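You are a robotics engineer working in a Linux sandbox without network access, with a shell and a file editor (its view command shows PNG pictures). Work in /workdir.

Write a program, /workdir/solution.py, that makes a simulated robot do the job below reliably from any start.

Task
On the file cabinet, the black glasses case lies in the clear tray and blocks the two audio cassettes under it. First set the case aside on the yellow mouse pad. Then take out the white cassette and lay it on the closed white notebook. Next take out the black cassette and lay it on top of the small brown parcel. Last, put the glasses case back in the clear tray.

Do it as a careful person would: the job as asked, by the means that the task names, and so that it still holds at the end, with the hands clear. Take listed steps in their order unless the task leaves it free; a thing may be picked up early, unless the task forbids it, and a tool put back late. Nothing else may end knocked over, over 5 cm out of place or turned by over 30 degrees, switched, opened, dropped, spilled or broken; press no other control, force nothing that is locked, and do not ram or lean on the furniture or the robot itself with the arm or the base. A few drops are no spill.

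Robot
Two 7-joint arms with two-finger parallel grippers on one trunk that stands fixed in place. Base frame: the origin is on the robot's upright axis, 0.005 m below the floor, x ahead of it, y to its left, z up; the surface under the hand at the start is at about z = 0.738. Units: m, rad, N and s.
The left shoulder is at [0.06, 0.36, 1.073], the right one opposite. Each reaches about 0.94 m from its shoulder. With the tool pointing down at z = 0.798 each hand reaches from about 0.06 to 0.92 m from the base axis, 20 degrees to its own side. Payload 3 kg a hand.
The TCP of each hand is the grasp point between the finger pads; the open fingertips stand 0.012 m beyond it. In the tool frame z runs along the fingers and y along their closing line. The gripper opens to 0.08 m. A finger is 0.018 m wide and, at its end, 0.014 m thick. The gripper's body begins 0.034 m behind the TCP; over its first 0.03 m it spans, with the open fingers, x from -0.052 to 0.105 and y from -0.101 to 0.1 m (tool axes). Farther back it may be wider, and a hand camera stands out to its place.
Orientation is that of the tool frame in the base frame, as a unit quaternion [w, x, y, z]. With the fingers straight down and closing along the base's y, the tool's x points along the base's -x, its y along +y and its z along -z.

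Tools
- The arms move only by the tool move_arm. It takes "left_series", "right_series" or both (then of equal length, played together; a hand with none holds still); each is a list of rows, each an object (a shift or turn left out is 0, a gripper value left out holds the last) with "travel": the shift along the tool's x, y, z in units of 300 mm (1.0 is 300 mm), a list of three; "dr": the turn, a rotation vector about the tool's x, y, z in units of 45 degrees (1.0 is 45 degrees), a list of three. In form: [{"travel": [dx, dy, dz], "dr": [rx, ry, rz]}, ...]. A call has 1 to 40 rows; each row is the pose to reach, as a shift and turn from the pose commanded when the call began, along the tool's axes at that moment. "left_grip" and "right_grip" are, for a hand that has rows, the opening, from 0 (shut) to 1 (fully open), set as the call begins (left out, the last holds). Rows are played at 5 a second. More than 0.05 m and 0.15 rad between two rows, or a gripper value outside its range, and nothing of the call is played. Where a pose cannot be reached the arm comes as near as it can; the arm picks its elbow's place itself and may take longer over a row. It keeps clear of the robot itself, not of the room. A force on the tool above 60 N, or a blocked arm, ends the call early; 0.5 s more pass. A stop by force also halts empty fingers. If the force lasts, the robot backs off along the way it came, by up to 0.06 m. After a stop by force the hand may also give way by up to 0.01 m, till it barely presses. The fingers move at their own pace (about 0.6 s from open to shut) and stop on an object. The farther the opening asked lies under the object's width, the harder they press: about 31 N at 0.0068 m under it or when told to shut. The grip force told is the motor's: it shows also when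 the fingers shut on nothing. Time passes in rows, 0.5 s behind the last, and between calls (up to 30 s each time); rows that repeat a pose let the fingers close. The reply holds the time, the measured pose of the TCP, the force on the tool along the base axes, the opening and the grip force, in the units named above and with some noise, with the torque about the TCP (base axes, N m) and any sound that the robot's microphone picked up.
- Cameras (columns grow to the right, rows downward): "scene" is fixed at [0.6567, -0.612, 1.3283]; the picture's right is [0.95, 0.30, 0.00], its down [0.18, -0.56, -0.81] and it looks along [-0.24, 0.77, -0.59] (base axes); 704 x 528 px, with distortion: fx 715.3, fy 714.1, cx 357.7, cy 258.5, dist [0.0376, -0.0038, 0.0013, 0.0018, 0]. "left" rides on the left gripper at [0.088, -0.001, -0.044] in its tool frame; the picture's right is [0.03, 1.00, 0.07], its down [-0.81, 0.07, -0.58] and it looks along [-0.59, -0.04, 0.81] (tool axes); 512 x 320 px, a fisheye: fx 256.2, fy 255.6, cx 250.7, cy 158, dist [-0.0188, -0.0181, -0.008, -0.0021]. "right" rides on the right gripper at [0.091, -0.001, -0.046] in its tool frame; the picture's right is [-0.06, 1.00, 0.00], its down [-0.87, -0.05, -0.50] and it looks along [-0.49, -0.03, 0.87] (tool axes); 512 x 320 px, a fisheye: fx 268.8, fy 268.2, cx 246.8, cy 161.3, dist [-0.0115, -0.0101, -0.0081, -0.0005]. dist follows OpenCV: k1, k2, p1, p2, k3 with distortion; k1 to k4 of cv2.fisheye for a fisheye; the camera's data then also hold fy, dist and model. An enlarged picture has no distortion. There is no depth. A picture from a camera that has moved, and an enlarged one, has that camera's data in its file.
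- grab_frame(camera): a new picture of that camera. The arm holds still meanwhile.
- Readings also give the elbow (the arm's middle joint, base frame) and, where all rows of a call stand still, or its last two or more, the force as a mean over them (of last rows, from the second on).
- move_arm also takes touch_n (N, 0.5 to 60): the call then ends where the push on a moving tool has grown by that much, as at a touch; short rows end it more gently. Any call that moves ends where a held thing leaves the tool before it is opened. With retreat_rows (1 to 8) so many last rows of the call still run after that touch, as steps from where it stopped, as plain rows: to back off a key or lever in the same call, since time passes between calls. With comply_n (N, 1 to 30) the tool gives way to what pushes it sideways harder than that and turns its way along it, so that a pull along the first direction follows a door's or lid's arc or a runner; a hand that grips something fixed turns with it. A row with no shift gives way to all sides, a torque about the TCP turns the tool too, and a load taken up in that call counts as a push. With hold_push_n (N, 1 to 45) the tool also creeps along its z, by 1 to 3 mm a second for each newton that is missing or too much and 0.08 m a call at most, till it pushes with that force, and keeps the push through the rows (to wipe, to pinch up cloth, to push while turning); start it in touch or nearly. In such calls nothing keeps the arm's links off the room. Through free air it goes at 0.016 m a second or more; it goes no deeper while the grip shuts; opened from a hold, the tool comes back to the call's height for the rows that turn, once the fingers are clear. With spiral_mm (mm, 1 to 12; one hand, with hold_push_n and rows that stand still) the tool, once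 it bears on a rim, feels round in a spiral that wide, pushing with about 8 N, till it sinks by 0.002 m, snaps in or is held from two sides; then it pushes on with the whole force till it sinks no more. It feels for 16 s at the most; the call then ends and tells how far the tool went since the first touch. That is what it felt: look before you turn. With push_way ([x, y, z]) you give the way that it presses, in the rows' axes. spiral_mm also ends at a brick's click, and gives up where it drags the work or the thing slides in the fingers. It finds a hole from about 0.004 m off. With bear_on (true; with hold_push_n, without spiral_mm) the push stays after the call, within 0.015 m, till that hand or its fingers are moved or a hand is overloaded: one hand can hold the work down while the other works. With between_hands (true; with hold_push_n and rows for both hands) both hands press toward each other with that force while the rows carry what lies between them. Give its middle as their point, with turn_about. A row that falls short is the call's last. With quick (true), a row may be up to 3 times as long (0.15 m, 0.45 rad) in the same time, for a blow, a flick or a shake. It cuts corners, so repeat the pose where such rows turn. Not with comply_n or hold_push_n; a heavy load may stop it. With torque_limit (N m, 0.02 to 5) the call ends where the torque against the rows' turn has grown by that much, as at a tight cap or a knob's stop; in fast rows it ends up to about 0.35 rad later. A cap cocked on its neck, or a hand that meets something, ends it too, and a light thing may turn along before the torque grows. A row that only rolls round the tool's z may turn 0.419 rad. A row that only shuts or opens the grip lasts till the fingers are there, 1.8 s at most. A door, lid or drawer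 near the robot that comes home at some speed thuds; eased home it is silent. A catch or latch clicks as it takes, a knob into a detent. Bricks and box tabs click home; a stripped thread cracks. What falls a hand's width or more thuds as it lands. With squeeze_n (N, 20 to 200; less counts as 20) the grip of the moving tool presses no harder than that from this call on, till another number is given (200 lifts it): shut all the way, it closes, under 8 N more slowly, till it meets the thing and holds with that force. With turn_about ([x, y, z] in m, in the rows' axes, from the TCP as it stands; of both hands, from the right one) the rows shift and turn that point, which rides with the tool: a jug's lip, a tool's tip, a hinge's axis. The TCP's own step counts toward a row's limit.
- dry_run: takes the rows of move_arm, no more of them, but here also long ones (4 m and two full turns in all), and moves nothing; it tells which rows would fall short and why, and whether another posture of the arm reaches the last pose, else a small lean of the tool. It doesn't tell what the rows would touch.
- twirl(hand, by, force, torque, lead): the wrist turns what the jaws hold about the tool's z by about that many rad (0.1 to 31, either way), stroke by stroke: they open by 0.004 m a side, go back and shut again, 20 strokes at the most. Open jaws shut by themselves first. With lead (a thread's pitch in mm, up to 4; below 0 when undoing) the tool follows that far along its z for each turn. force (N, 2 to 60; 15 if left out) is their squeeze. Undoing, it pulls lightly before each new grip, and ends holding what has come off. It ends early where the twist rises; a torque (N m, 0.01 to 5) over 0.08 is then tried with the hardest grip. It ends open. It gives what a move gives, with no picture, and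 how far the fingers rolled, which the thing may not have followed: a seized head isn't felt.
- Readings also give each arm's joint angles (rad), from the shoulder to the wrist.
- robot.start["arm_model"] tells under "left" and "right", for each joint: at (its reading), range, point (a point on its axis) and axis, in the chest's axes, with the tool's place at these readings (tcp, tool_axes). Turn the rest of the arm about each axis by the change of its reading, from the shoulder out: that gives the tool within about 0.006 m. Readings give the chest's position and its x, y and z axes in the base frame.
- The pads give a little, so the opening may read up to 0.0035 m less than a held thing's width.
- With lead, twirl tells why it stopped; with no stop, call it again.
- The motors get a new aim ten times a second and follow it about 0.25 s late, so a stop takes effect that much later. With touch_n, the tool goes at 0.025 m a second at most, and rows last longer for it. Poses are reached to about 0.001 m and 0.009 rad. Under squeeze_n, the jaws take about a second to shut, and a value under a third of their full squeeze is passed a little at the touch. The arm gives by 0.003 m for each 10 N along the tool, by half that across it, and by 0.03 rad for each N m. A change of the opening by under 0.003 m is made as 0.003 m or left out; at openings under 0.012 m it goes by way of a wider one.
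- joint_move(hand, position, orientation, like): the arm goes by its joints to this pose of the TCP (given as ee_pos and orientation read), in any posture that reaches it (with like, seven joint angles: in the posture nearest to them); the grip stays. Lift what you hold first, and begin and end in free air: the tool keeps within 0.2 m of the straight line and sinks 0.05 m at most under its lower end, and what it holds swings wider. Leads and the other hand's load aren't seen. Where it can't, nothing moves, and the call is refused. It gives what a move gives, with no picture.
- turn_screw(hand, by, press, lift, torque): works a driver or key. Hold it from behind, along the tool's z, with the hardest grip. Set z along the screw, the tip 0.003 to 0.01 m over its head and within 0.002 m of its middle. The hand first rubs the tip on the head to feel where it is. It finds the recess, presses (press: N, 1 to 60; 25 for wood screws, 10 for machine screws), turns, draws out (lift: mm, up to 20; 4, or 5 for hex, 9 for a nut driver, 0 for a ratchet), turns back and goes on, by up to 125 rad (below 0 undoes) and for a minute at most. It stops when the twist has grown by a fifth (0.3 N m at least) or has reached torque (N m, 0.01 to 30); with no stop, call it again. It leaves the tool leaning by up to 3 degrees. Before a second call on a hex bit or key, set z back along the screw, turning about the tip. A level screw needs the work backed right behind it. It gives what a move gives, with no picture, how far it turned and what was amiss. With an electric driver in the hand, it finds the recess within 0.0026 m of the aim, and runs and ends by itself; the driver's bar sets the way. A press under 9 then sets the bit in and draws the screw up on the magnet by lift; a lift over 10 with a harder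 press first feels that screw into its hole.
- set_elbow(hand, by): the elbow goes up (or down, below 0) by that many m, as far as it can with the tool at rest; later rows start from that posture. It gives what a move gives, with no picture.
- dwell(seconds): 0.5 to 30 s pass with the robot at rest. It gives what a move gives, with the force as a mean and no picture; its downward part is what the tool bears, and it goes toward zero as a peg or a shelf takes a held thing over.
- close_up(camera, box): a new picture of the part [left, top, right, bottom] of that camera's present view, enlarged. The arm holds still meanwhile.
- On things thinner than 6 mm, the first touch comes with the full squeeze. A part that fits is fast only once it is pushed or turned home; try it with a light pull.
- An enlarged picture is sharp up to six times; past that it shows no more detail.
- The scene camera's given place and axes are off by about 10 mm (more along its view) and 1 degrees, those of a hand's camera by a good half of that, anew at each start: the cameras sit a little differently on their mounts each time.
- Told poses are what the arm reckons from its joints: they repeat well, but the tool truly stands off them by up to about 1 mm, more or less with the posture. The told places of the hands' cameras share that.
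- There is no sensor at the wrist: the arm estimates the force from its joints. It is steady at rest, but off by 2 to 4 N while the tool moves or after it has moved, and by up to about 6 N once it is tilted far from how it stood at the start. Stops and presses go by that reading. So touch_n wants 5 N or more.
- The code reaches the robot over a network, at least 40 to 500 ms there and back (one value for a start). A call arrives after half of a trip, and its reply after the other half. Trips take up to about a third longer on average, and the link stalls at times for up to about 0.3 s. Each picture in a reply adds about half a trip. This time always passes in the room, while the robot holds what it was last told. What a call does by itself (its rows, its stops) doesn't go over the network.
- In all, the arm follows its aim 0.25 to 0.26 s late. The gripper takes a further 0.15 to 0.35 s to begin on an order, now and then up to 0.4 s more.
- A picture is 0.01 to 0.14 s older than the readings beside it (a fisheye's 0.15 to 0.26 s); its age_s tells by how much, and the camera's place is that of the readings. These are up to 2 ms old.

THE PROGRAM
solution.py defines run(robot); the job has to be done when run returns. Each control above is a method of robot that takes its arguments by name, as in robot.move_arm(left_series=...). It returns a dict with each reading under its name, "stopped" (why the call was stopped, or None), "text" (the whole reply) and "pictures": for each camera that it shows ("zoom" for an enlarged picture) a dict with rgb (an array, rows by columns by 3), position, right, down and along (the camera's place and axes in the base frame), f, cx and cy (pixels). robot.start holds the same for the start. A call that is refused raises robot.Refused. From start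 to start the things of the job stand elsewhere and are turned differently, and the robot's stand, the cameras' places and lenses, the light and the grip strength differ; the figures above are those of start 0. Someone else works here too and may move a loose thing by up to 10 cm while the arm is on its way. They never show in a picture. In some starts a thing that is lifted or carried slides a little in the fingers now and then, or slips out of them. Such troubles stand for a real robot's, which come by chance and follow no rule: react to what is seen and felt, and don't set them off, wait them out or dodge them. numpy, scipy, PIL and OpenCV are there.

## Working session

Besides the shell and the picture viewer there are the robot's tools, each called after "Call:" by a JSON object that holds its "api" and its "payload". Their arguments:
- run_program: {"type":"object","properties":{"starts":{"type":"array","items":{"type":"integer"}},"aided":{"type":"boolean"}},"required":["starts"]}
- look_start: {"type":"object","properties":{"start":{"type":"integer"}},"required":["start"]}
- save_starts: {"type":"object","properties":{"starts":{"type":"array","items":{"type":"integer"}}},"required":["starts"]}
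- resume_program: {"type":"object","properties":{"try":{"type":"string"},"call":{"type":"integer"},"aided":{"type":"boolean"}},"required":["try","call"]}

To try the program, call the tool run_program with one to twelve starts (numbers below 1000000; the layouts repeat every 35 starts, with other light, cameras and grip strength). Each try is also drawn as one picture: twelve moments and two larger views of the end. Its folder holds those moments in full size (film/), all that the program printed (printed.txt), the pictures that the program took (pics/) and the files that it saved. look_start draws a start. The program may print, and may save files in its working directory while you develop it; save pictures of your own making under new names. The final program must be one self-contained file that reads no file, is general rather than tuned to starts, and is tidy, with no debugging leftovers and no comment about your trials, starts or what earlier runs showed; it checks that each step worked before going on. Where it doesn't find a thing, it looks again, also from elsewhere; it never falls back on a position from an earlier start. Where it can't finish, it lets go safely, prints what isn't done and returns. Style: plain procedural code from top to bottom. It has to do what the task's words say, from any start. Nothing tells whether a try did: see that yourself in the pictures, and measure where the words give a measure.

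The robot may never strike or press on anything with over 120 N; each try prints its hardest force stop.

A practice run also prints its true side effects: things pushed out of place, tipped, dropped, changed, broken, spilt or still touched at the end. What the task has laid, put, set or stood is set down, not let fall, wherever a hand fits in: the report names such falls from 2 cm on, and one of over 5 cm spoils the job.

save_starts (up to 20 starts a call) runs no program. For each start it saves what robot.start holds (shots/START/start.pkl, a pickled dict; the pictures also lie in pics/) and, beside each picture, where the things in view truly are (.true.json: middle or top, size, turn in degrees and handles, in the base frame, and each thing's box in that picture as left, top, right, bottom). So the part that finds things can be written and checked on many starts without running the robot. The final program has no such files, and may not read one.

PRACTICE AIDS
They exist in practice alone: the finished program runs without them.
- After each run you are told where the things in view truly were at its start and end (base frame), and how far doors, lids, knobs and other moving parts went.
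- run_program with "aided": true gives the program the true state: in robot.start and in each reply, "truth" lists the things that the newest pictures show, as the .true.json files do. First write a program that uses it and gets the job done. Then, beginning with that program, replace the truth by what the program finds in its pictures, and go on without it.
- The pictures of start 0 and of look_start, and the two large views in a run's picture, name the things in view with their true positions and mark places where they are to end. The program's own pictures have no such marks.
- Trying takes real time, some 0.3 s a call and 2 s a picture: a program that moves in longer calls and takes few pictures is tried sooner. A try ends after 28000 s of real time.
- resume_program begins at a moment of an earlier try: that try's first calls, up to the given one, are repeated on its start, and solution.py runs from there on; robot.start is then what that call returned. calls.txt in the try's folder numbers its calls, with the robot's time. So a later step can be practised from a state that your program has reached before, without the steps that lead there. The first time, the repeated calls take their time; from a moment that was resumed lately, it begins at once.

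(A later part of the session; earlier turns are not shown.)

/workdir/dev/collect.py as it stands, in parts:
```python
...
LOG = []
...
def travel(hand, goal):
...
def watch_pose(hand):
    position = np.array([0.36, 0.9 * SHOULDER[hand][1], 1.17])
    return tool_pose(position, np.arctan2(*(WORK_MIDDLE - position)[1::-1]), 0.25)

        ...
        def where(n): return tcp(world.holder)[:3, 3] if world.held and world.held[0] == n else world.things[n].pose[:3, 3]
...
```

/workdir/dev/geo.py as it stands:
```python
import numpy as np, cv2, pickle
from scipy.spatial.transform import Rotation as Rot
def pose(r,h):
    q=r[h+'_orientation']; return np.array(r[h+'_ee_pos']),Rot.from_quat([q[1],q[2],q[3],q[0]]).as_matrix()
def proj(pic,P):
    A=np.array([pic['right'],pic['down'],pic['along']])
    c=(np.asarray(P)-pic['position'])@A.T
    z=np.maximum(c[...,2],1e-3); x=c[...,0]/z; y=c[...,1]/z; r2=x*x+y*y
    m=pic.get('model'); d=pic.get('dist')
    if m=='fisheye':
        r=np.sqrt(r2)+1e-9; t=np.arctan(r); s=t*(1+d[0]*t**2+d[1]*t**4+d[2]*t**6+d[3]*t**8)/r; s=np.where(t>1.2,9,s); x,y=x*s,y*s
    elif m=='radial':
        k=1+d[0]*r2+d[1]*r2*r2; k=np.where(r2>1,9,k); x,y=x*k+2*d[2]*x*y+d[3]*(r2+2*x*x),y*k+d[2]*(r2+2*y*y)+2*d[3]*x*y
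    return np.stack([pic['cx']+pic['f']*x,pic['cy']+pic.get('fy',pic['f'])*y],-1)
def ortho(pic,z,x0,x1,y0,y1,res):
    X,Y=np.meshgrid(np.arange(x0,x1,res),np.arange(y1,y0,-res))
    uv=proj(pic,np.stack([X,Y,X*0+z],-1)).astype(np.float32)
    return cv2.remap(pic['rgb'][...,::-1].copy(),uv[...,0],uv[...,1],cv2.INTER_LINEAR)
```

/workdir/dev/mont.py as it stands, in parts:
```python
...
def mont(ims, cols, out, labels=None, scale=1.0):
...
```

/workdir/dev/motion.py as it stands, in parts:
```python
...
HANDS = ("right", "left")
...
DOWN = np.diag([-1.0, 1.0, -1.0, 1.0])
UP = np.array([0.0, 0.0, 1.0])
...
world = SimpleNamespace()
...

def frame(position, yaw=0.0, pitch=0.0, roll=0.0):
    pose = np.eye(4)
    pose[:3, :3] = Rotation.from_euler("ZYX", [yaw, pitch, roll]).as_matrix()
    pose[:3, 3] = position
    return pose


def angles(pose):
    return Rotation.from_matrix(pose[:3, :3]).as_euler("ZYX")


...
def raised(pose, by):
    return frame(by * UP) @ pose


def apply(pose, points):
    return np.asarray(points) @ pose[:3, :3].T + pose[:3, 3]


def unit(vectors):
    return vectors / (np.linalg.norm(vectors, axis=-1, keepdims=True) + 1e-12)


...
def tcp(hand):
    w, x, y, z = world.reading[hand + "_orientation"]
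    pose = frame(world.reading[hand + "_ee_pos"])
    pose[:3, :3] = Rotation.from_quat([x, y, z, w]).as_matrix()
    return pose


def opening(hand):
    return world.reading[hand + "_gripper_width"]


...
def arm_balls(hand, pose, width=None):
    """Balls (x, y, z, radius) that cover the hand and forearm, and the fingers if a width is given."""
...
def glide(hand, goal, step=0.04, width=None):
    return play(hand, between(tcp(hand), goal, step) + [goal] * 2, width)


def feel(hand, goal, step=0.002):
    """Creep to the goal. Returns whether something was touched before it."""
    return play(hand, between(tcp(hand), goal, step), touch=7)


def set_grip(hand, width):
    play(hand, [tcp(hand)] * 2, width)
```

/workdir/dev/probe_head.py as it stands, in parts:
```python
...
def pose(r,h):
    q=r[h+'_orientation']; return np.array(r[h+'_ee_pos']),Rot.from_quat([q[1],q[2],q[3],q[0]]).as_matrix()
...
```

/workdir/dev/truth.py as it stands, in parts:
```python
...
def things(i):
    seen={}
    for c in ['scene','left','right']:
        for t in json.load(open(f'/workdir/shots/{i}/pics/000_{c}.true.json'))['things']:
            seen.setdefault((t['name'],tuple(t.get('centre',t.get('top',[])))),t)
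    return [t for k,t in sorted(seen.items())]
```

```bash
cd /workdir; python3 -c "
import sys; sys.path.insert(0,'dev')
from geo import *; from mont import *
ims=[];lab=[]
for s,want in ((9,[('lifted:case',0),('after:case',0),('after:case',1)]),(3,[('lifted:case',0)]),(13,[('lifted:case',0),('lifted:case',1)]),(15,[('lifted:case',0),('after:case',0),('after:case',1)]),(16,[('lifted:case',1),('after:case',2),('after:case',3)])):
    L=pickle.load(open(f'runs/006_start{s}/log.pkl','rb'))
    for tag,k in want:
        e=[e for e in L if e['tag']==tag][k]
        t=[t for t in e['truth'] if t['name']=='glasses case']
        ims.append(e['pic']['rgb'][...,::-1]); lab.append(f'{s} {tag} tilt {t[0][\"tilt\"] if t else None}')
ims=[(255*(i/255.)**0.6).astype(np.uint8) for i in ims]
mont(ims,4,'tmp/a.png',lab,0.85)
"
```

```text
(no output)
```

View /workdir/tmp/a.png

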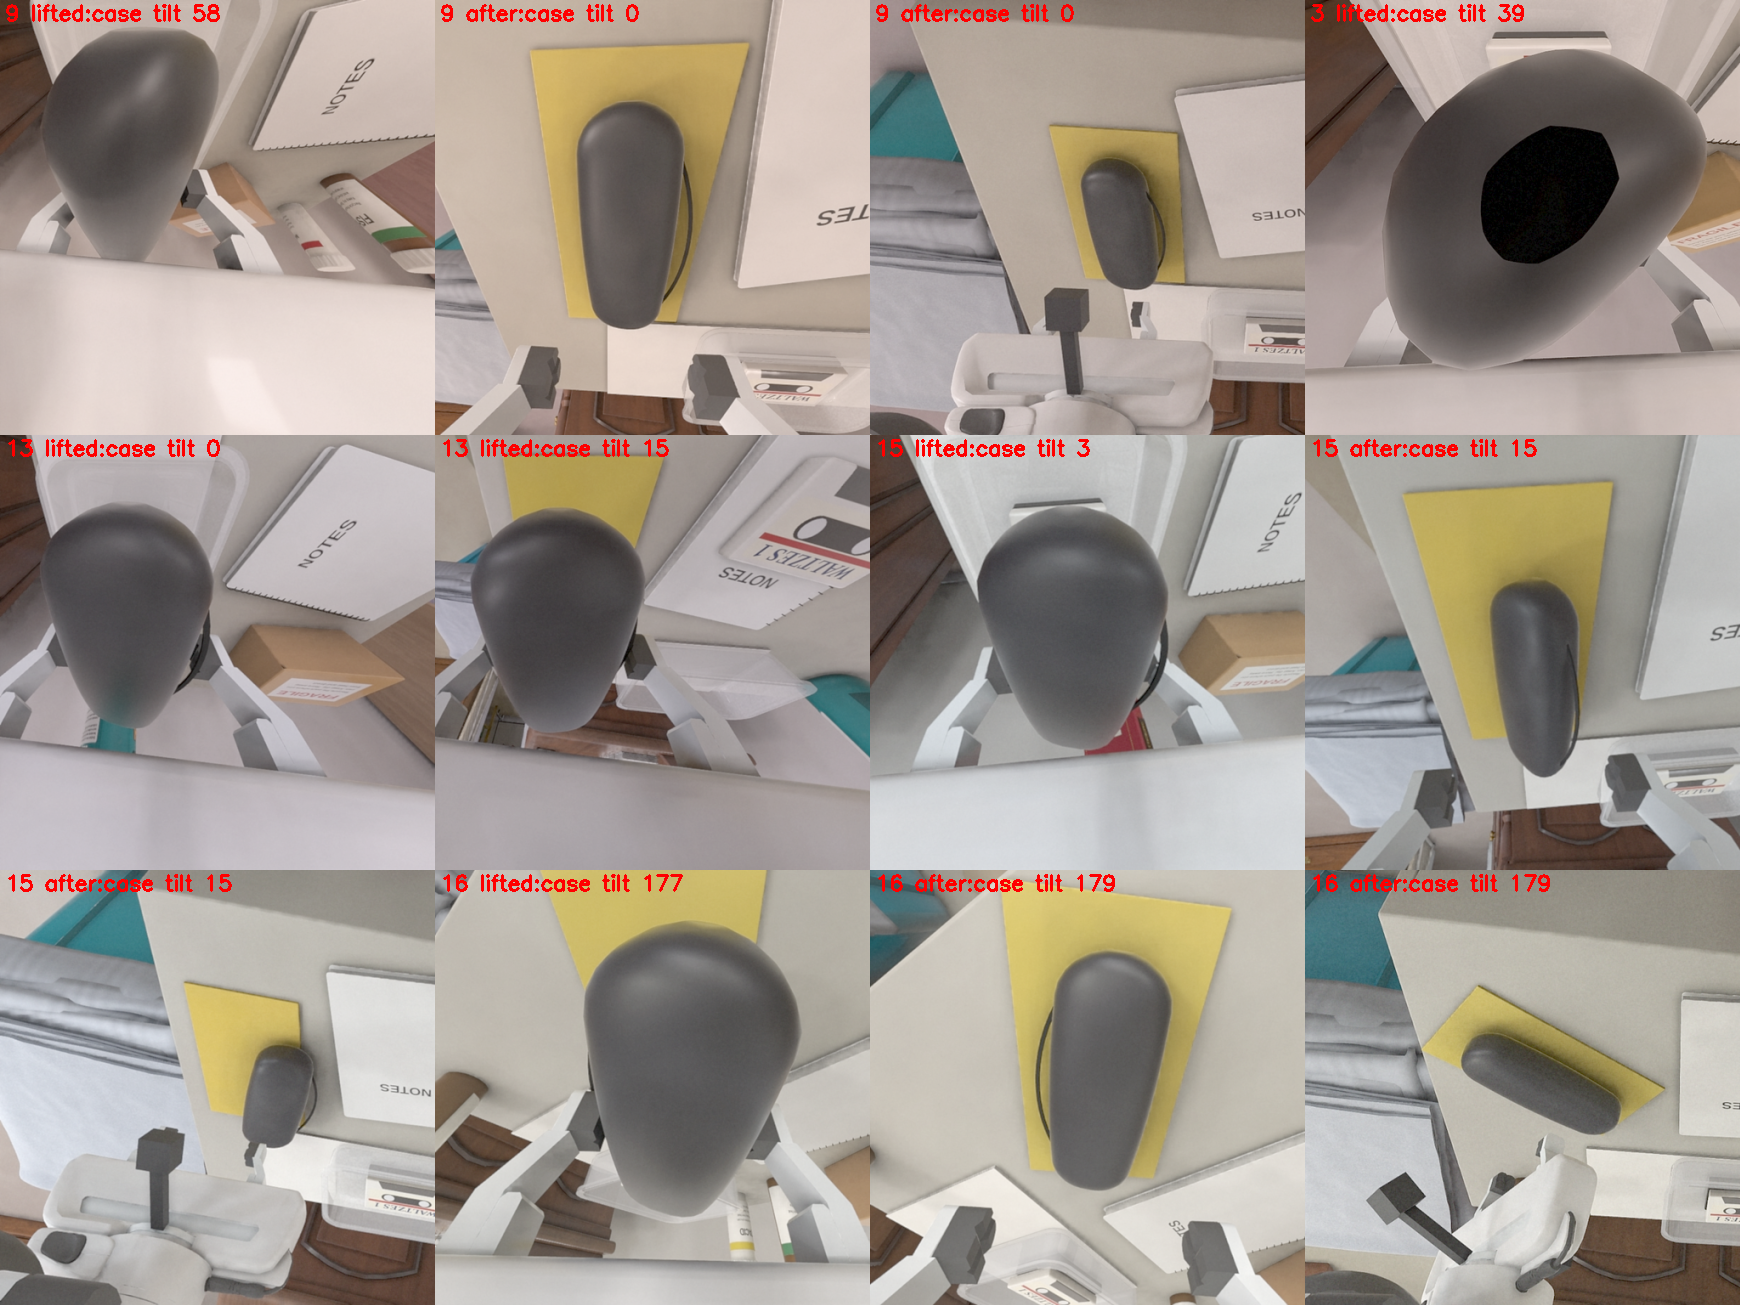

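```bash
cd /workdir; cat > dev/vision0.py <<'E'


def project(picture, points):
    local = (points - picture.pose[:3, 3]) @ picture.pose[:3, :3]
    return picture.centre + picture.focal * local[..., :2] / np.maximum(local[..., 2:], 1e-3)


def sample(image, pixels):
    pixels = pixels.astype(np.float32)
    return cv2.remap(image, pixels[..., 0], pixels[..., 1], cv2.INTER_LINEAR, borderMode=cv2.BORDER_REPLICATE)


def in_sight(picture, points):
    """Which points lie within the picture and are not hidden by the robot or what it holds."""
    pixels = project(picture, points)
    seen = np.all((pixels > 3) & (pixels < np.array(picture.rgb.shape[1::-1]) - 4), axis=-1)
    rays = points - picture.pose[:3, 3]
    centres = picture.balls[:, :3] - picture.pose[:3, 3]
    along = unit(rays) @ centres.T
    crossed = (centres**2).sum(1) - along**2 < picture.balls[:, 3] ** 2
    return seen & ~np.any(crossed & (along > 0) & (along < np.linalg.norm(rays, axis=-1)[..., None]), axis=-1)


def ring(length, width, radius, count):
    """Points and outward normals round a rectangle with rounded corners."""
    side = (np.arange(count) + 0.5) / count
    points, normals = [], []
    for quarter, (out, across) in enumerate([(length, width), (width, length)] * 2):
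        turn = 1j**quarter
        points.append(turn * (out / 2 + 1j * (side - 0.5) * (across - 2 * radius) * 0.94))
        normals.append(np.full(count, turn))
        if radius > 0.004:
            arc = np.exp(0.5j * np.pi * side)
            points.append(turn * (complex(out / 2 - radius, across / 2 - radius) + radius * arc))
            normals.append(turn * arc)
    return np.concatenate(points), np.concatenate(normals)


def spatial(flat, height):
    return np.column_stack([flat.real, flat.imag, np.broadcast_to(height, flat.shape)])


def edge_offsets(image, pixels, normals, reach):
    """Distance (pixels) along each normal to the clearest fall of the image's value, and its size."""
    steps = np.arange(-reach - 3, reach + 3.01, 0.5)
    line = pixels[:, None] + steps[:, None] * normals[:, None]
    sideways = (normals[:, ::-1] * [1, -1])[:, None]
    profile = np.mean([sample(image, line + k * sideways) for k in (-1.5, 0, 1.5)], axis=0)
    fall = -ndimage.gaussian_filter1d(profile, 2, axis=1, order=1) * 2
    best = np.argmax((fall * np.exp(-0.5 * (steps / (reach + 1)) ** 2))[:, 4:-4], axis=1) + 4
    before, peak, after = (fall[np.arange(len(best)), best + k] for k in (-1, 0, 1))
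    shift = np.clip(0.5 * (after - before) / np.maximum(2 * peak - before - after, 1e-6), -1, 1)
    return steps[best] + 0.5 * shift, peak
E
cat > dev/cal0.py <<'E'
import pickle,glob,sys
exec(open('/workdir/dev/motion.py').read()+open('/workdir/dev/vision0.py').read())
np.set_printoptions(precision=2,suppress=True,linewidth=170)
def pic(e,corr=np.eye(4)):
    p=e['pic']; T=frame(p['position']); T[:3,:3]=Rotation.from_matrix(np.column_stack([p['right'],p['down'],p['along']])).as_matrix()
    world.reading=e['reading']
    B=np.vstack([arm_balls(h,tcp(h),opening(h)) for h in HANDS]); B=B[np.linalg.norm(B[:,:3]-T[:3,3],axis=1)>B[:,3]+0.02]
    return SimpleNamespace(rgb=p['rgb'].astype(np.float32),told=T,pose=T@corr,focal=p['f'],centre=np.array([p['cx'],p['cy']]),balls=B)
def padc(v,eye):
    T=frame(v[:3],v[3]); q,n=ring(v[4],v[5],0,24); e=apply(np.linalg.inv(T),eye)
    z=np.where(((complex(*e[:2])-q)*n.conj()).real>0,-0.003*TH,0)
    return apply(T,spatial(q,z)),spatial(n,0)@T[:3,:3].T
TH=1
def calib(E,sel=None,freef=False):
    P=[pic(e) for e in E]; T,s=E[0]['things']['pad']
    if sel: P=[P[i] for i in sel if i<len(P)]
    v0=np.r_[T[:3,3]+[0,0,.0015],angles(T)[0],s[:2],np.zeros(7)]; v=v0.copy(); f0=[p.focal for p in P]
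    def setp(v):
        for p,f in zip(P,f0): p.pose=p.told@frame(v[6:9],*v[9:12]); p.focal=f*(1+v[12])
    for reach in (30,10,4,2):
        setp(v); M=[]
        for p in P:
            X,N=padc(v,p.pose[:3,3]); u=project(p,X); t=unit(project(p,X+1e-4*np.cross(UP,N))-u); n=t[:,::-1]*[-1,1]
            d,st=edge_offsets(p.rgb[...,1]-p.rgb[...,2],u,n,reach); ok=in_sight(p,X)&(st>4)
            M.append((u+d[:,None]*n,n*(ok*np.linalg.norm(X-p.pose[:3,3],axis=1)/p.focal)[:,None]))
        def res(v):
            setp(v)
            return np.concatenate([((project(p,padc(v,p.pose[:3,3])[0])-m)*n).sum(1) for p,(m,n) in zip(P,M)]+[v[6:9]*0.02,v[9:12]*0.01,v[12:]*(0.001 if freef else 1e3)])
        r=least_squares(res,v,loss='soft_l1',f_scale=0.0005,x_scale='jac'); v=r.x
    return v,v0,np.median(np.abs(r.fun[r.fun!=0]))
if __name__=='__main__':
  out={}
  for d in sorted(glob.glob('/workdir/runs/00[56]_*')):
    L=pickle.load(open(d+'/log.pkl','rb'))
    for h in HANDS:
        E=[e for e in L if e['tag']=='calib' and e['hand']==h]
        v,v0,r=calib(E); out[d,h]=frame(v[6:9],*v[9:12]); v2,_,r2=calib(E,freef=True)
        print(d[-8:],h[0],len(E),'err',(v-v0)[:6]*1000,'mount',v[6:12]*1000,'res %.2f'%(r*1000),'| f %.4f res %.2f dz %.1f'%(v2[12],r2*1000,(v2-v0)[2]*1000))
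  pickle.dump(out,open('/workdir/tmp/corr.pkl','wb'))
E
time python3 dev/cal0.py
```

```text
5_start6 r 7 err [ 0.45  0.58  0.3  -5.12 -0.68 -0.49] mount [ 4.74 -0.47  1.32  1.31 14.3   0.73] res 0.18 | f -0.0159 res 0.16 dz 0.7
5_start6 l 7 err [-0.6   1.12 -0.16 -2.26 -1.18 -0.61] mount [ 2.46  0.42 -9.27  2.85  5.09  6.31] res 0.17 | f -0.0051 res 0.17 dz -0.1
6_start1 r 7 err [-0.3  -0.17 -0.65 -7.1  -1.7  -1.1 ] mount [-2.48  1.13 -7.44 17.13 13.98  3.37] res 0.10 | f -0.0182 res 0.11 dz -0.2
6_start1 l 7 err [-0.74  0.25 -0.47  0.97 -1.08 -0.97] mount [-1.33  1.62 15.75  1.69  9.91  4.63] res 0.12 | f -0.0050 res 0.12 dz -0.3
_start11 r 7 err [ 0.82 -0.6  -0.38 -1.51 -0.96 -0.43] mount [ -1.27  -1.4   -0.11  11.95 -10.32  -4.91] res 0.12 | f -0.0106 res 0.12 dz -0.2
_start11 l 6 err [ 0.43 -0.28 -0.02  2.74 -0.76 -0.62] mount [ 7.84 -4.51 -3.59 -1.26 -6.09 -6.78] res 0.10 | f -0.0007 res 0.10 dz 0.0
_start13 r 7 err [ 1.04 -1.66 -0.41  3.77 -1.3  -0.99] mount [ 4.27  0.47  1.58 -2.09 10.85 -5.82] res 0.14 | f -0.0100 res 0.15 dz -0.3
_start13 l 6 err [ 1.24 -0.6   0.8  -3.46 -0.92 -1.27] mount [ 1.69 -3.24 -0.53 -8.65 -0.65 -6.57] res 0.15 | f -0.0036 res 0.14 dz 0.9
_start14 r 7 err [ 0.83  0.23  0.08 -1.47 -1.11 -0.27] mount [ 3.99  0.15  3.33 10.79 -1.58  4.46] res 0.15 | f -0.0098 res 0.15 dz 0.2
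_start14 l 7 err [ 0.5  -0.19  0.57 -1.23 -0.86 -0.43] mount [ 3.34 -1.5   4.13  8.29 -5.24 10.95] res 0.13 | f -0.0116 res 0.11 dz 0.9
_start15 r 7 err [-0.49  0.42  0.34  3.16 -1.35 -1.23] mount [ 1.15 -4.66 -6.93 -3.34  6.01 -9.54] res 0.13 | f -0.0129 res 0.13 dz 0.6
_start15 l 6 err [-0.23 -0.15  1.85  3.53 -0.79 -1.2 ] mount [ 0.86  5.69  8.92 -2.67 -2.36  1.65] res 0.11 | f -0.0014 res 0.11 dz 1.9
_start16 r 7 err [-0.75 -0.47 -0.46  6.33 -0.73 -0.99] mount [-1.24 -2.02  2.1   4.95  1.41  5.77] res 0.10 | f -0.0050 res 0.10 dz -0.3
_start16 l 6 err [-0.07 -0.3   0.56  6.22 -0.69 -1.05] mount [ 0.5   6.84  6.23  1.12 -2.67  5.11] res 0.12 | f 0.0006 res 0.12 dz 0.5
_start19 r 7 err [ 0.57 -0.55 -0.45  3.77 -0.82 -0.36] mount [ 1.62  6.22  6.76  5.21  0.47 -1.58] res 0.13 | f -0.0069 res 0.15 dz -0.3
_start19 l 7 err [-0.07 -0.38 -1.09  3.93 -0.48 -0.45] mount [-1.5  -0.13  7.66 -1.34  3.25 -0.39] res 0.10 | f -0.0102 res 0.10 dz -0.8
6_start2 r 7 err [-0.98  0.29 -1.15  6.01 -0.64 -0.61] mount [-0.92 -0.38 -2.55  1.18  5.46  2.73] res 0.12 | f -0.0147 res 0.13 dz -0.9
6_start2 l 6 err [-0.53  0.34 -0.29 -0.92 -0.05 -0.7 ] mount [ 2.49  2.16 -8.22  5.42  3.88  1.87] res 0.13 | f 0.0008 res 0.13 dz -0.3
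6_start3 r 7 err [ 0.03 -0.36 -0.11  6.9  -0.88 -1.08] mount [-5.04  0.97 -0.06 -4.51 -3.58  3.18] res 0.10 | f -0.0126 res 0.10 dz 0.2
6_start3 l 7 err [ 0.28 -0.32 -1.07 -2.68 -0.63 -0.83] mount [ 4.35 -3.42 -0.35 11.71 -3.3   9.6 ] res 0.17 | f 0.0062 res 0.17 dz -1.2
6_start5 r 7 err [ 0.3  -0.47 -0.19 -2.52 -0.21 -0.87] mount [ 5.05  5.15 -5.32 -1.31 -2.73  8.93] res 0.14 | f -0.0013 res 0.14 dz -0.2
6_start5 l 7 err [ 0.5   0.48 -0.69 -1.48 -0.84 -0.93] mount [ 2.54  2.48 -4.54 -5.19 -4.26 -1.58] res 0.17 | f -0.0193 res 0.20 dz -0.3
6_start7 r 7 err [ 0.18 -0.51  0.08  7.44 -0.8  -0.35] mount [-0.27 -3.27 -6.34 -3.1  -8.93 -2.55] res 0.15 | f -0.0145 res 0.13 dz 0.3
6_start7 l 7 err [-0.27 -0.29 -0.26 12.53 -0.03 -0.19] mount [  0.34  -0.52 -13.23 -11.94   2.38  -6.06] res 0.14 | f -0.0151 res 0.14 dz 0.0
6_start9 r 7 err [ 0.56 -0.34  0.59 -5.81 -0.99 -1.02] mount [ 1.48 -0.5   1.03 12.12 -8.09 -5.68] res 0.15 | f -0.0089 res 0.17 dz 0.8
6_start9 l 7 err [ 0.07 -0.28  0.47 -1.68 -0.29 -0.79] mount [-3.73  3.3   5.08  2.46 -5.54  2.99] res 0.14 | f 0.0005 res 0.14 dz 0.5
real	0m11.902s
user	0m11.562s
sys	0m0.432s
```

```bash
cd /workdir; python3 - <<'E'
s=open('dev/motion.py').read()+open('dev/collect.py').read()
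s=s[:s.index("    try:\n        for h in HANDS:")]
open('dev/probe2_head.py','w').write(s)
s+='''
    sc=robot.start['pictures']['scene']; p=np.array([0.40,0.32,1.02]); h='left'
    a=np.arctan2(*(p-sc['position'])[1::-1])
    def box(P,r):
        c=np.array([sc['right'],sc['down'],sc['along']])@(P-sc['position']); u=sc['cx']+sc['f']*c[0]/c[2]; v=sc['cy']+sc['f']*c[1]/c[2]; k=r*sc['f']/c[2]
        return [int(max(0,u-k)),int(max(0,v-k*.75)),int(u+k),int(v+k*.75)]
    glide('right',watch_pose('right'))
    C=world.things['case'].pose
    G=C@frame([0,-0.005,0.003],np.pi)@DOWN
    travel(h,raised(G,0.06)); glide(h,raised(G,0.03)); print(feel(h,G,0.003)); set_grip(h,0); print(opening(h))
    glide(h,raised(G,0.1),0.015)
    el=np.arctan2(sc['position'][2]-p[2],np.linalg.norm((p-sc['position'])[:2]))
    for y,ln,rl,r in ((a,el*-1,0,0.05),(a+np.pi/2,0,0,0.09),(a-np.pi/2,0,0,0.09),(a-np.pi/2,0,1.5,0.09)):
        glide(h,frame(p,y,-ln,rl)@DOWN); r=robot.close_up(camera='scene',box=box(p,r))
        LOG.append((r['pictures']['zoom'],tcp(h),r['truth'])); print([(t['tilt'],apply(np.linalg.inv(tcp(h)),t['centre']).round(4)) for t in r['truth'] if t['name']=='glasses case'])
    pickle.dump(LOG,open('log.pkl','wb'))
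'''
open('solution.py','w').write(s)
E
```

```text
(no output)
```

Call:
{"api": "run_program", "payload": {"starts": [1], "aided": true}}

```text
start 1: the program ran to its end; ended at 33 s after 14 calls; force stops 0; side effects: glasses case is still touched; picture: runs/007_start1/film.png
truly, at the start (base frame, m): glasses case middle [0.748, 0.109, 0.777], turned -130.0 degrees; mouse pad middle [0.502, 0.081, 0.729], turned -40.0 degrees; audio cassette middle [0.748, 0.109, 0.752], turned -130.0 degrees; notebook middle [0.549, 0.252, 0.734], turned -127.0 degrees; audio cassette middle [0.748, 0.109, 0.741], turned -130.0 degrees; small parcel middle [0.659, 0.39, 0.758], turned -25.0 degrees; clear tray middle [0.748, 0.109, 0.752], turned -40.0 degrees; conditioner bottle flip lid middle [0.849, 0.314, 0.928], turned to -0.0 degrees (shut 0.0, open 150.0); supplement bottle middle [0.768, 0.523, 0.775], turned -85.0 degrees; conditioner bottle middle [0.849, 0.314, 0.825], turned 97.0 degrees; writing pad middle [0.725, 0.063, 0.73], turned -40.0 degrees; supplement bottle middle [0.848, 0.455, 0.775], turned 54.0 degrees
truly, at the end (base frame, m): glasses case middle [0.401, 0.321, 1.015], turned 54.0 degrees; mouse pad middle [0.502, 0.081, 0.729], turned -40.0 degrees; audio cassette middle [0.748, 0.109, 0.752], turned -130.0 degrees; notebook middle [0.549, 0.252, 0.734], turned -127.0 degrees; audio cassette middle [0.748, 0.109, 0.741], turned -130.0 degrees; small parcel middle [0.659, 0.39, 0.758], turned -25.0 degrees; clear tray middle [0.748, 0.109, 0.752], turned -40.0 degrees
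truly, parts that move: conditioner bottle flip lid turns from 0 (shut) to 150 (open) degrees: -0 at the start, -0 to -0 on the way, -0 at the end
False
0.0695
[(2, array([-0.0007, -0.0045,  0.0036]))]
[(0, array([ 0.0005, -0.0047,  0.0033]))]
[(0, array([ 0.0001, -0.0046,  0.003 ]))]
[(41, array([-0.0005, -0.0046,  0.0033]))]
```

```bash
cd /workdir; python3 -c "
import sys; sys.path.insert(0,'dev')
from geo import *; from mont import *
l=pickle.load(open('runs/007_start1/log.pkl','rb'))
ims=[]
for k,(pic,T,tr) in enumerate(l):
    res=0.00025; p=T[:3,3]; d=p-pic['position']; d/=np.linalg.norm(d); r=np.cross(d,[0,0,1]); r/=np.linalg.norm(r); dn=np.cross(d,r)
    A,Z=np.meshgrid(np.arange(-0.1,0.1,res),np.arange(-0.05,0.05,res))
    uv=proj(pic,p+A[...,None]*r+Z[...,None]*dn).astype(np.float32)
    im=cv2.remap(pic['rgb'][...,::-1].copy(),uv[...,0],uv[...,1],cv2.INTER_LINEAR); im=(255*(im/255.)**0.45).astype(np.uint8)
    for a in range(-9,10):
        x=int((a/100+.1)/res); cv2.putText(im,str(a),(x,12),0,.45,(0,255,255))
        for b in range(-4,5):
            y=int((b/100+.05)/res); cv2.circle(im,(x,y),1,(0,255,0),-1); cv2.putText(im,str(b),(0,y),0,.45,(0,255,255))
    ims.append(im)
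mont(ims,2,'tmp/a.png')
"
```

```text
(no output)
```

View /workdir/tmp/a.png

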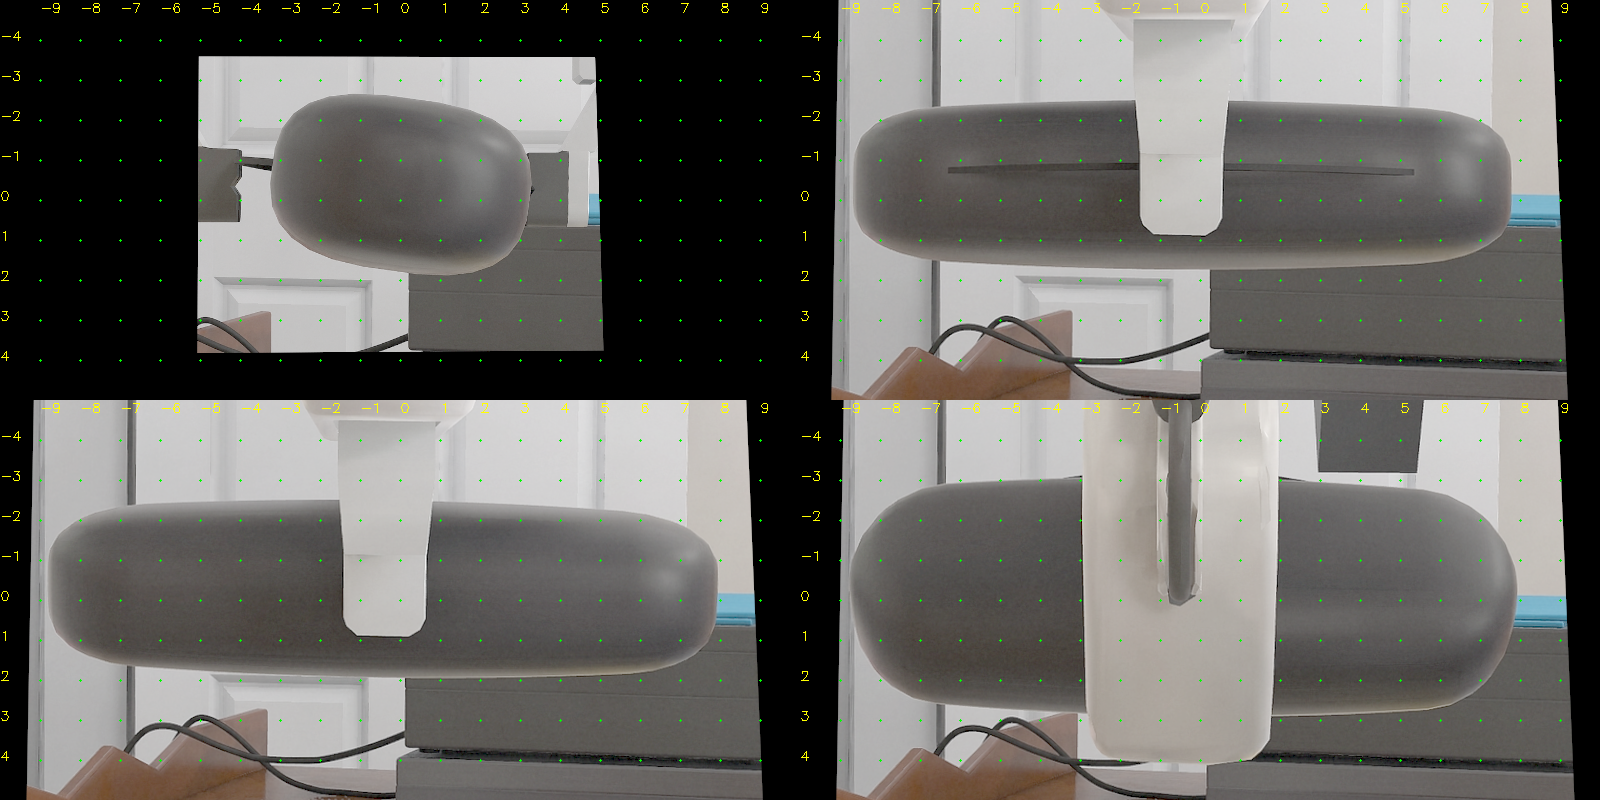

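```bash
cd /workdir
python3 -c "
import sys; sys.path.insert(0,'dev')
from geo import *; from mont import *
ims=[];lab=[]
for s,want in ((2,[('first',0),('first',1),('survey',0),('over:parcel',0),('over:parcel',1)]),(15,[('survey',0),('over:tray',0),('over:tray',1),('over:notebook',0),('pre:white',0)]),(16,[('survey',0),('over:tray',0),('over:tray',1),('pre:black',0),('carried:black',0)])):
    L=pickle.load(open(f'runs/006_start{s}/log.pkl','rb'))
    for tag,k in want:
        e=[e for e in L if e['tag']==tag][k]
        ims.append(e['pic']['rgb'][...,::-1]); lab.append(f'{s} {tag} f{e[\"pic\"][\"f\"]:.0f}')
mont(ims,5,'tmp/a.png',lab,0.75)
"
```

```text
(no output)
```

View /workdir/tmp/a.png

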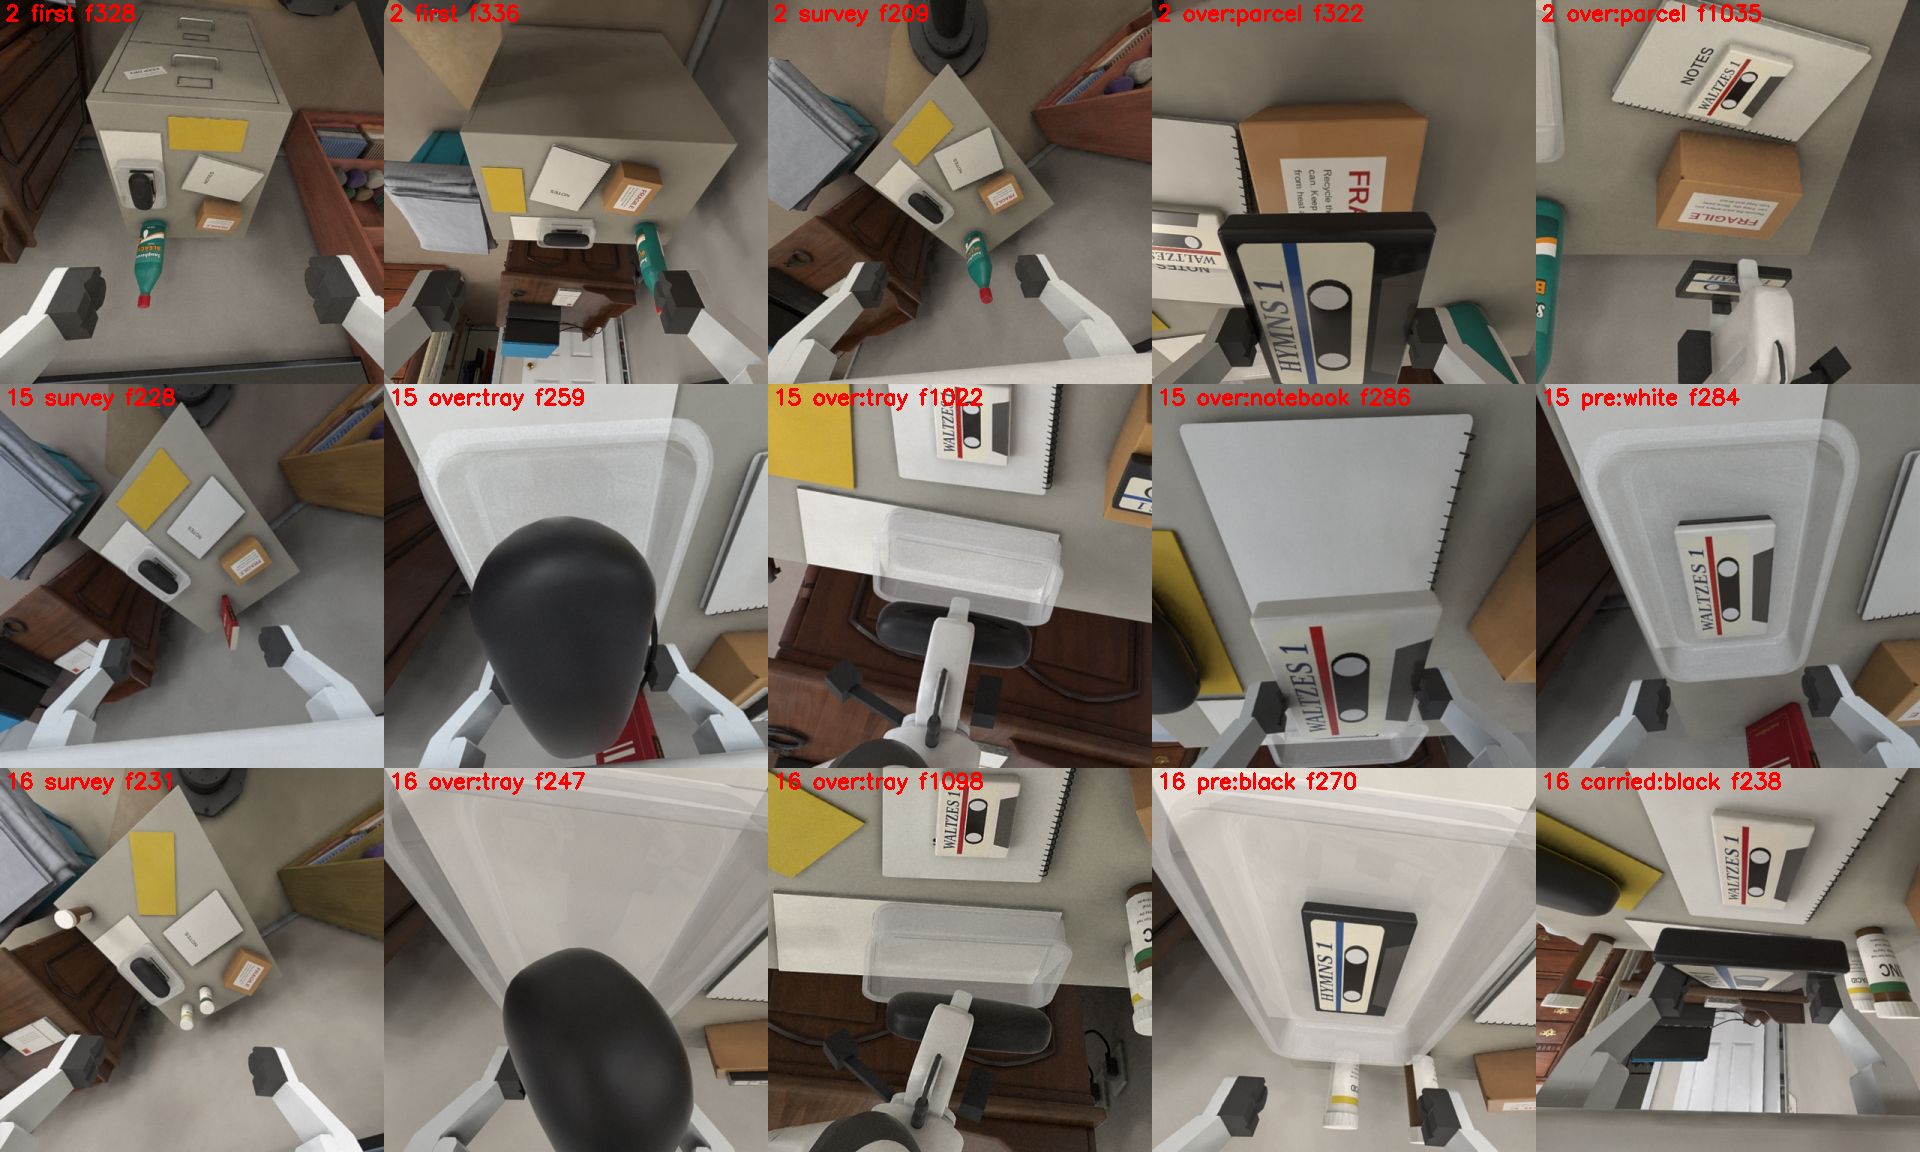

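```bash
cd /workdir; cat > dev/avg.py <<'E'
import sys; sys.path.insert(0,'dev')
from cal0 import *; from mont import *
C=pickle.load(open('tmp/corr.pkl','rb')); acc={}
def rect(p,T,z,ex,ey,res,s=1):
    X,Y=np.meshgrid(np.arange(-ex,ex,res),np.arange(ey,-ey,-res))
    return sample(p.rgb,project(p,apply(T,np.stack([X*s,Y*s,X*0+z],-1))))[...,::-1]
small=[]
for d in sorted(glob.glob('/workdir/runs/00[56]_*')):
    L=pickle.load(open(d+'/log.pkl','rb'))
    for n in ('white','black'):
        E=[e for e in L if e['tag']=='pre:'+n]
        if not E: continue
        e=E[0]; p=pic(e,C[d,e['hand']]); T,s=e['things'][n]
        im=rect(p,T,0.0055,0.06,0.04,0.00015); acc.setdefault(n,[]).append(im); small.append(im.astype(np.uint8))
        T,s=e['things']['tray']; acc.setdefault('tray',[]).append(rect(p,T,s[2]/2,0.12,0.08,0.0003,s[0]/0.185))
    for e in L:
        if e['tag']=='survey':
            p=pic(e,C[d,e['hand']]); T,s=e['things']['parcel']; acc.setdefault('parcel',[]).append(rect(p,T,s[2]/2,0.12,0.08,0.0003))
ims=[]
for n,v in acc.items():
    im=(np.median(v,0) if n!='tray' else np.clip((np.mean(v,0)-120)*3,0,255)).astype(np.uint8).copy(); res=0.00015 if n in('white','black') else 0.0003; ex=res*400; ey=ex*2/3
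    for a in range(-11,12):
        x=int((a/100+ex)/res); cv2.putText(im,str(a),(x,12),0,.45,(0,0,255))
        for b in range(-7,8):
            y=int((ey-b/100)/res); cv2.circle(im,(x,y),1,(0,255,0),-1); cv2.putText(im,str(b),(0,y),0,.45,(0,0,255))
    ims.append(im)
mont(ims,2,'tmp/a.png'); mont(small,8,'tmp/b.png',None,0.22)
for n in ('white','black'):
    R=[]
    for im in acc[n]:
        g=im.mean(2); 
        def cross(pr,thr,sg):
            b=pr>thr; return sg*((np.nonzero(b[1:]!=b[:-1])[0]+.5)*0.15-len(pr)*0.075)
        thr=(g[240:250,390:410].mean()+g[240:250,150:170].mean())/2
        R.append((cross(g[240:250].mean(0),thr,1),cross(g[:,395:405].mean(1),thr,-1)))
    for r in R[:5]: print(n,r[0].round(1),r[1][r[1]<16].round(1))
E
python3 dev/avg.py
```

```text
white [-29.5 -26.9 -15.5  15.4  26.2  29.   56.2] [ 13.1   9.1   7.9  -7.7 -17.6 -31.1]
white [-29.6 -26.6 -15.1  15.4  26.9  29.9  53.2  56.2] [ 13.6   9.8   8.5  -7.3 -17.  -30.8]
white [-28.6 -25.9 -13.9  15.7  27.8  30.5  52.9  55.6] [ 14.5  10.6   9.2  -6.1 -16.  -29.6]
white [-30.7 -27.7 -16.1  14.3  25.9  28.9  52.3  55.7] [ 13.9   9.8   8.6  -6.8 -16.7 -30.5]
white [-28.1 -25.6 -15.4  16.3  26.5  29.2  53.3  56.5] [ 12.1   8.5   7.   -8.5 -18.4 -32. ]
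black [-48.8 -45.7 -29.8 -27.2 -15.5  15.1  26.   29.   44.9  56.3] [ 13.4   9.4   8.2  -7.4 -13.9 -31.1]
black [-49.1 -45.7 -29.9 -27.1 -15.5  15.1  26.6  29.5  45.2  55. ] [ 13.6   9.7   8.5  -7.3 -13.7 -30.8]
black [-46.7 -43.4 -27.7 -25.1 -13.6  16.3  28.   30.5  46.1  56.5] [ 13.4   9.7   8.3  -7.  -13.4 -30.2]
black [-49.9 -46.3 -30.1 -27.7 -15.8  14.6  26.3  29.   45.1  52.7] [ 13.3   9.8   8.2  -7.1 -14.  -31.3]
black [-48.7 -45.1 -29.  -26.5 -15.2  15.4  26.6  29.3  45.2  53.5] [ 12.8   9.2   7.7  -7.7 -14.2 -31.3]
```

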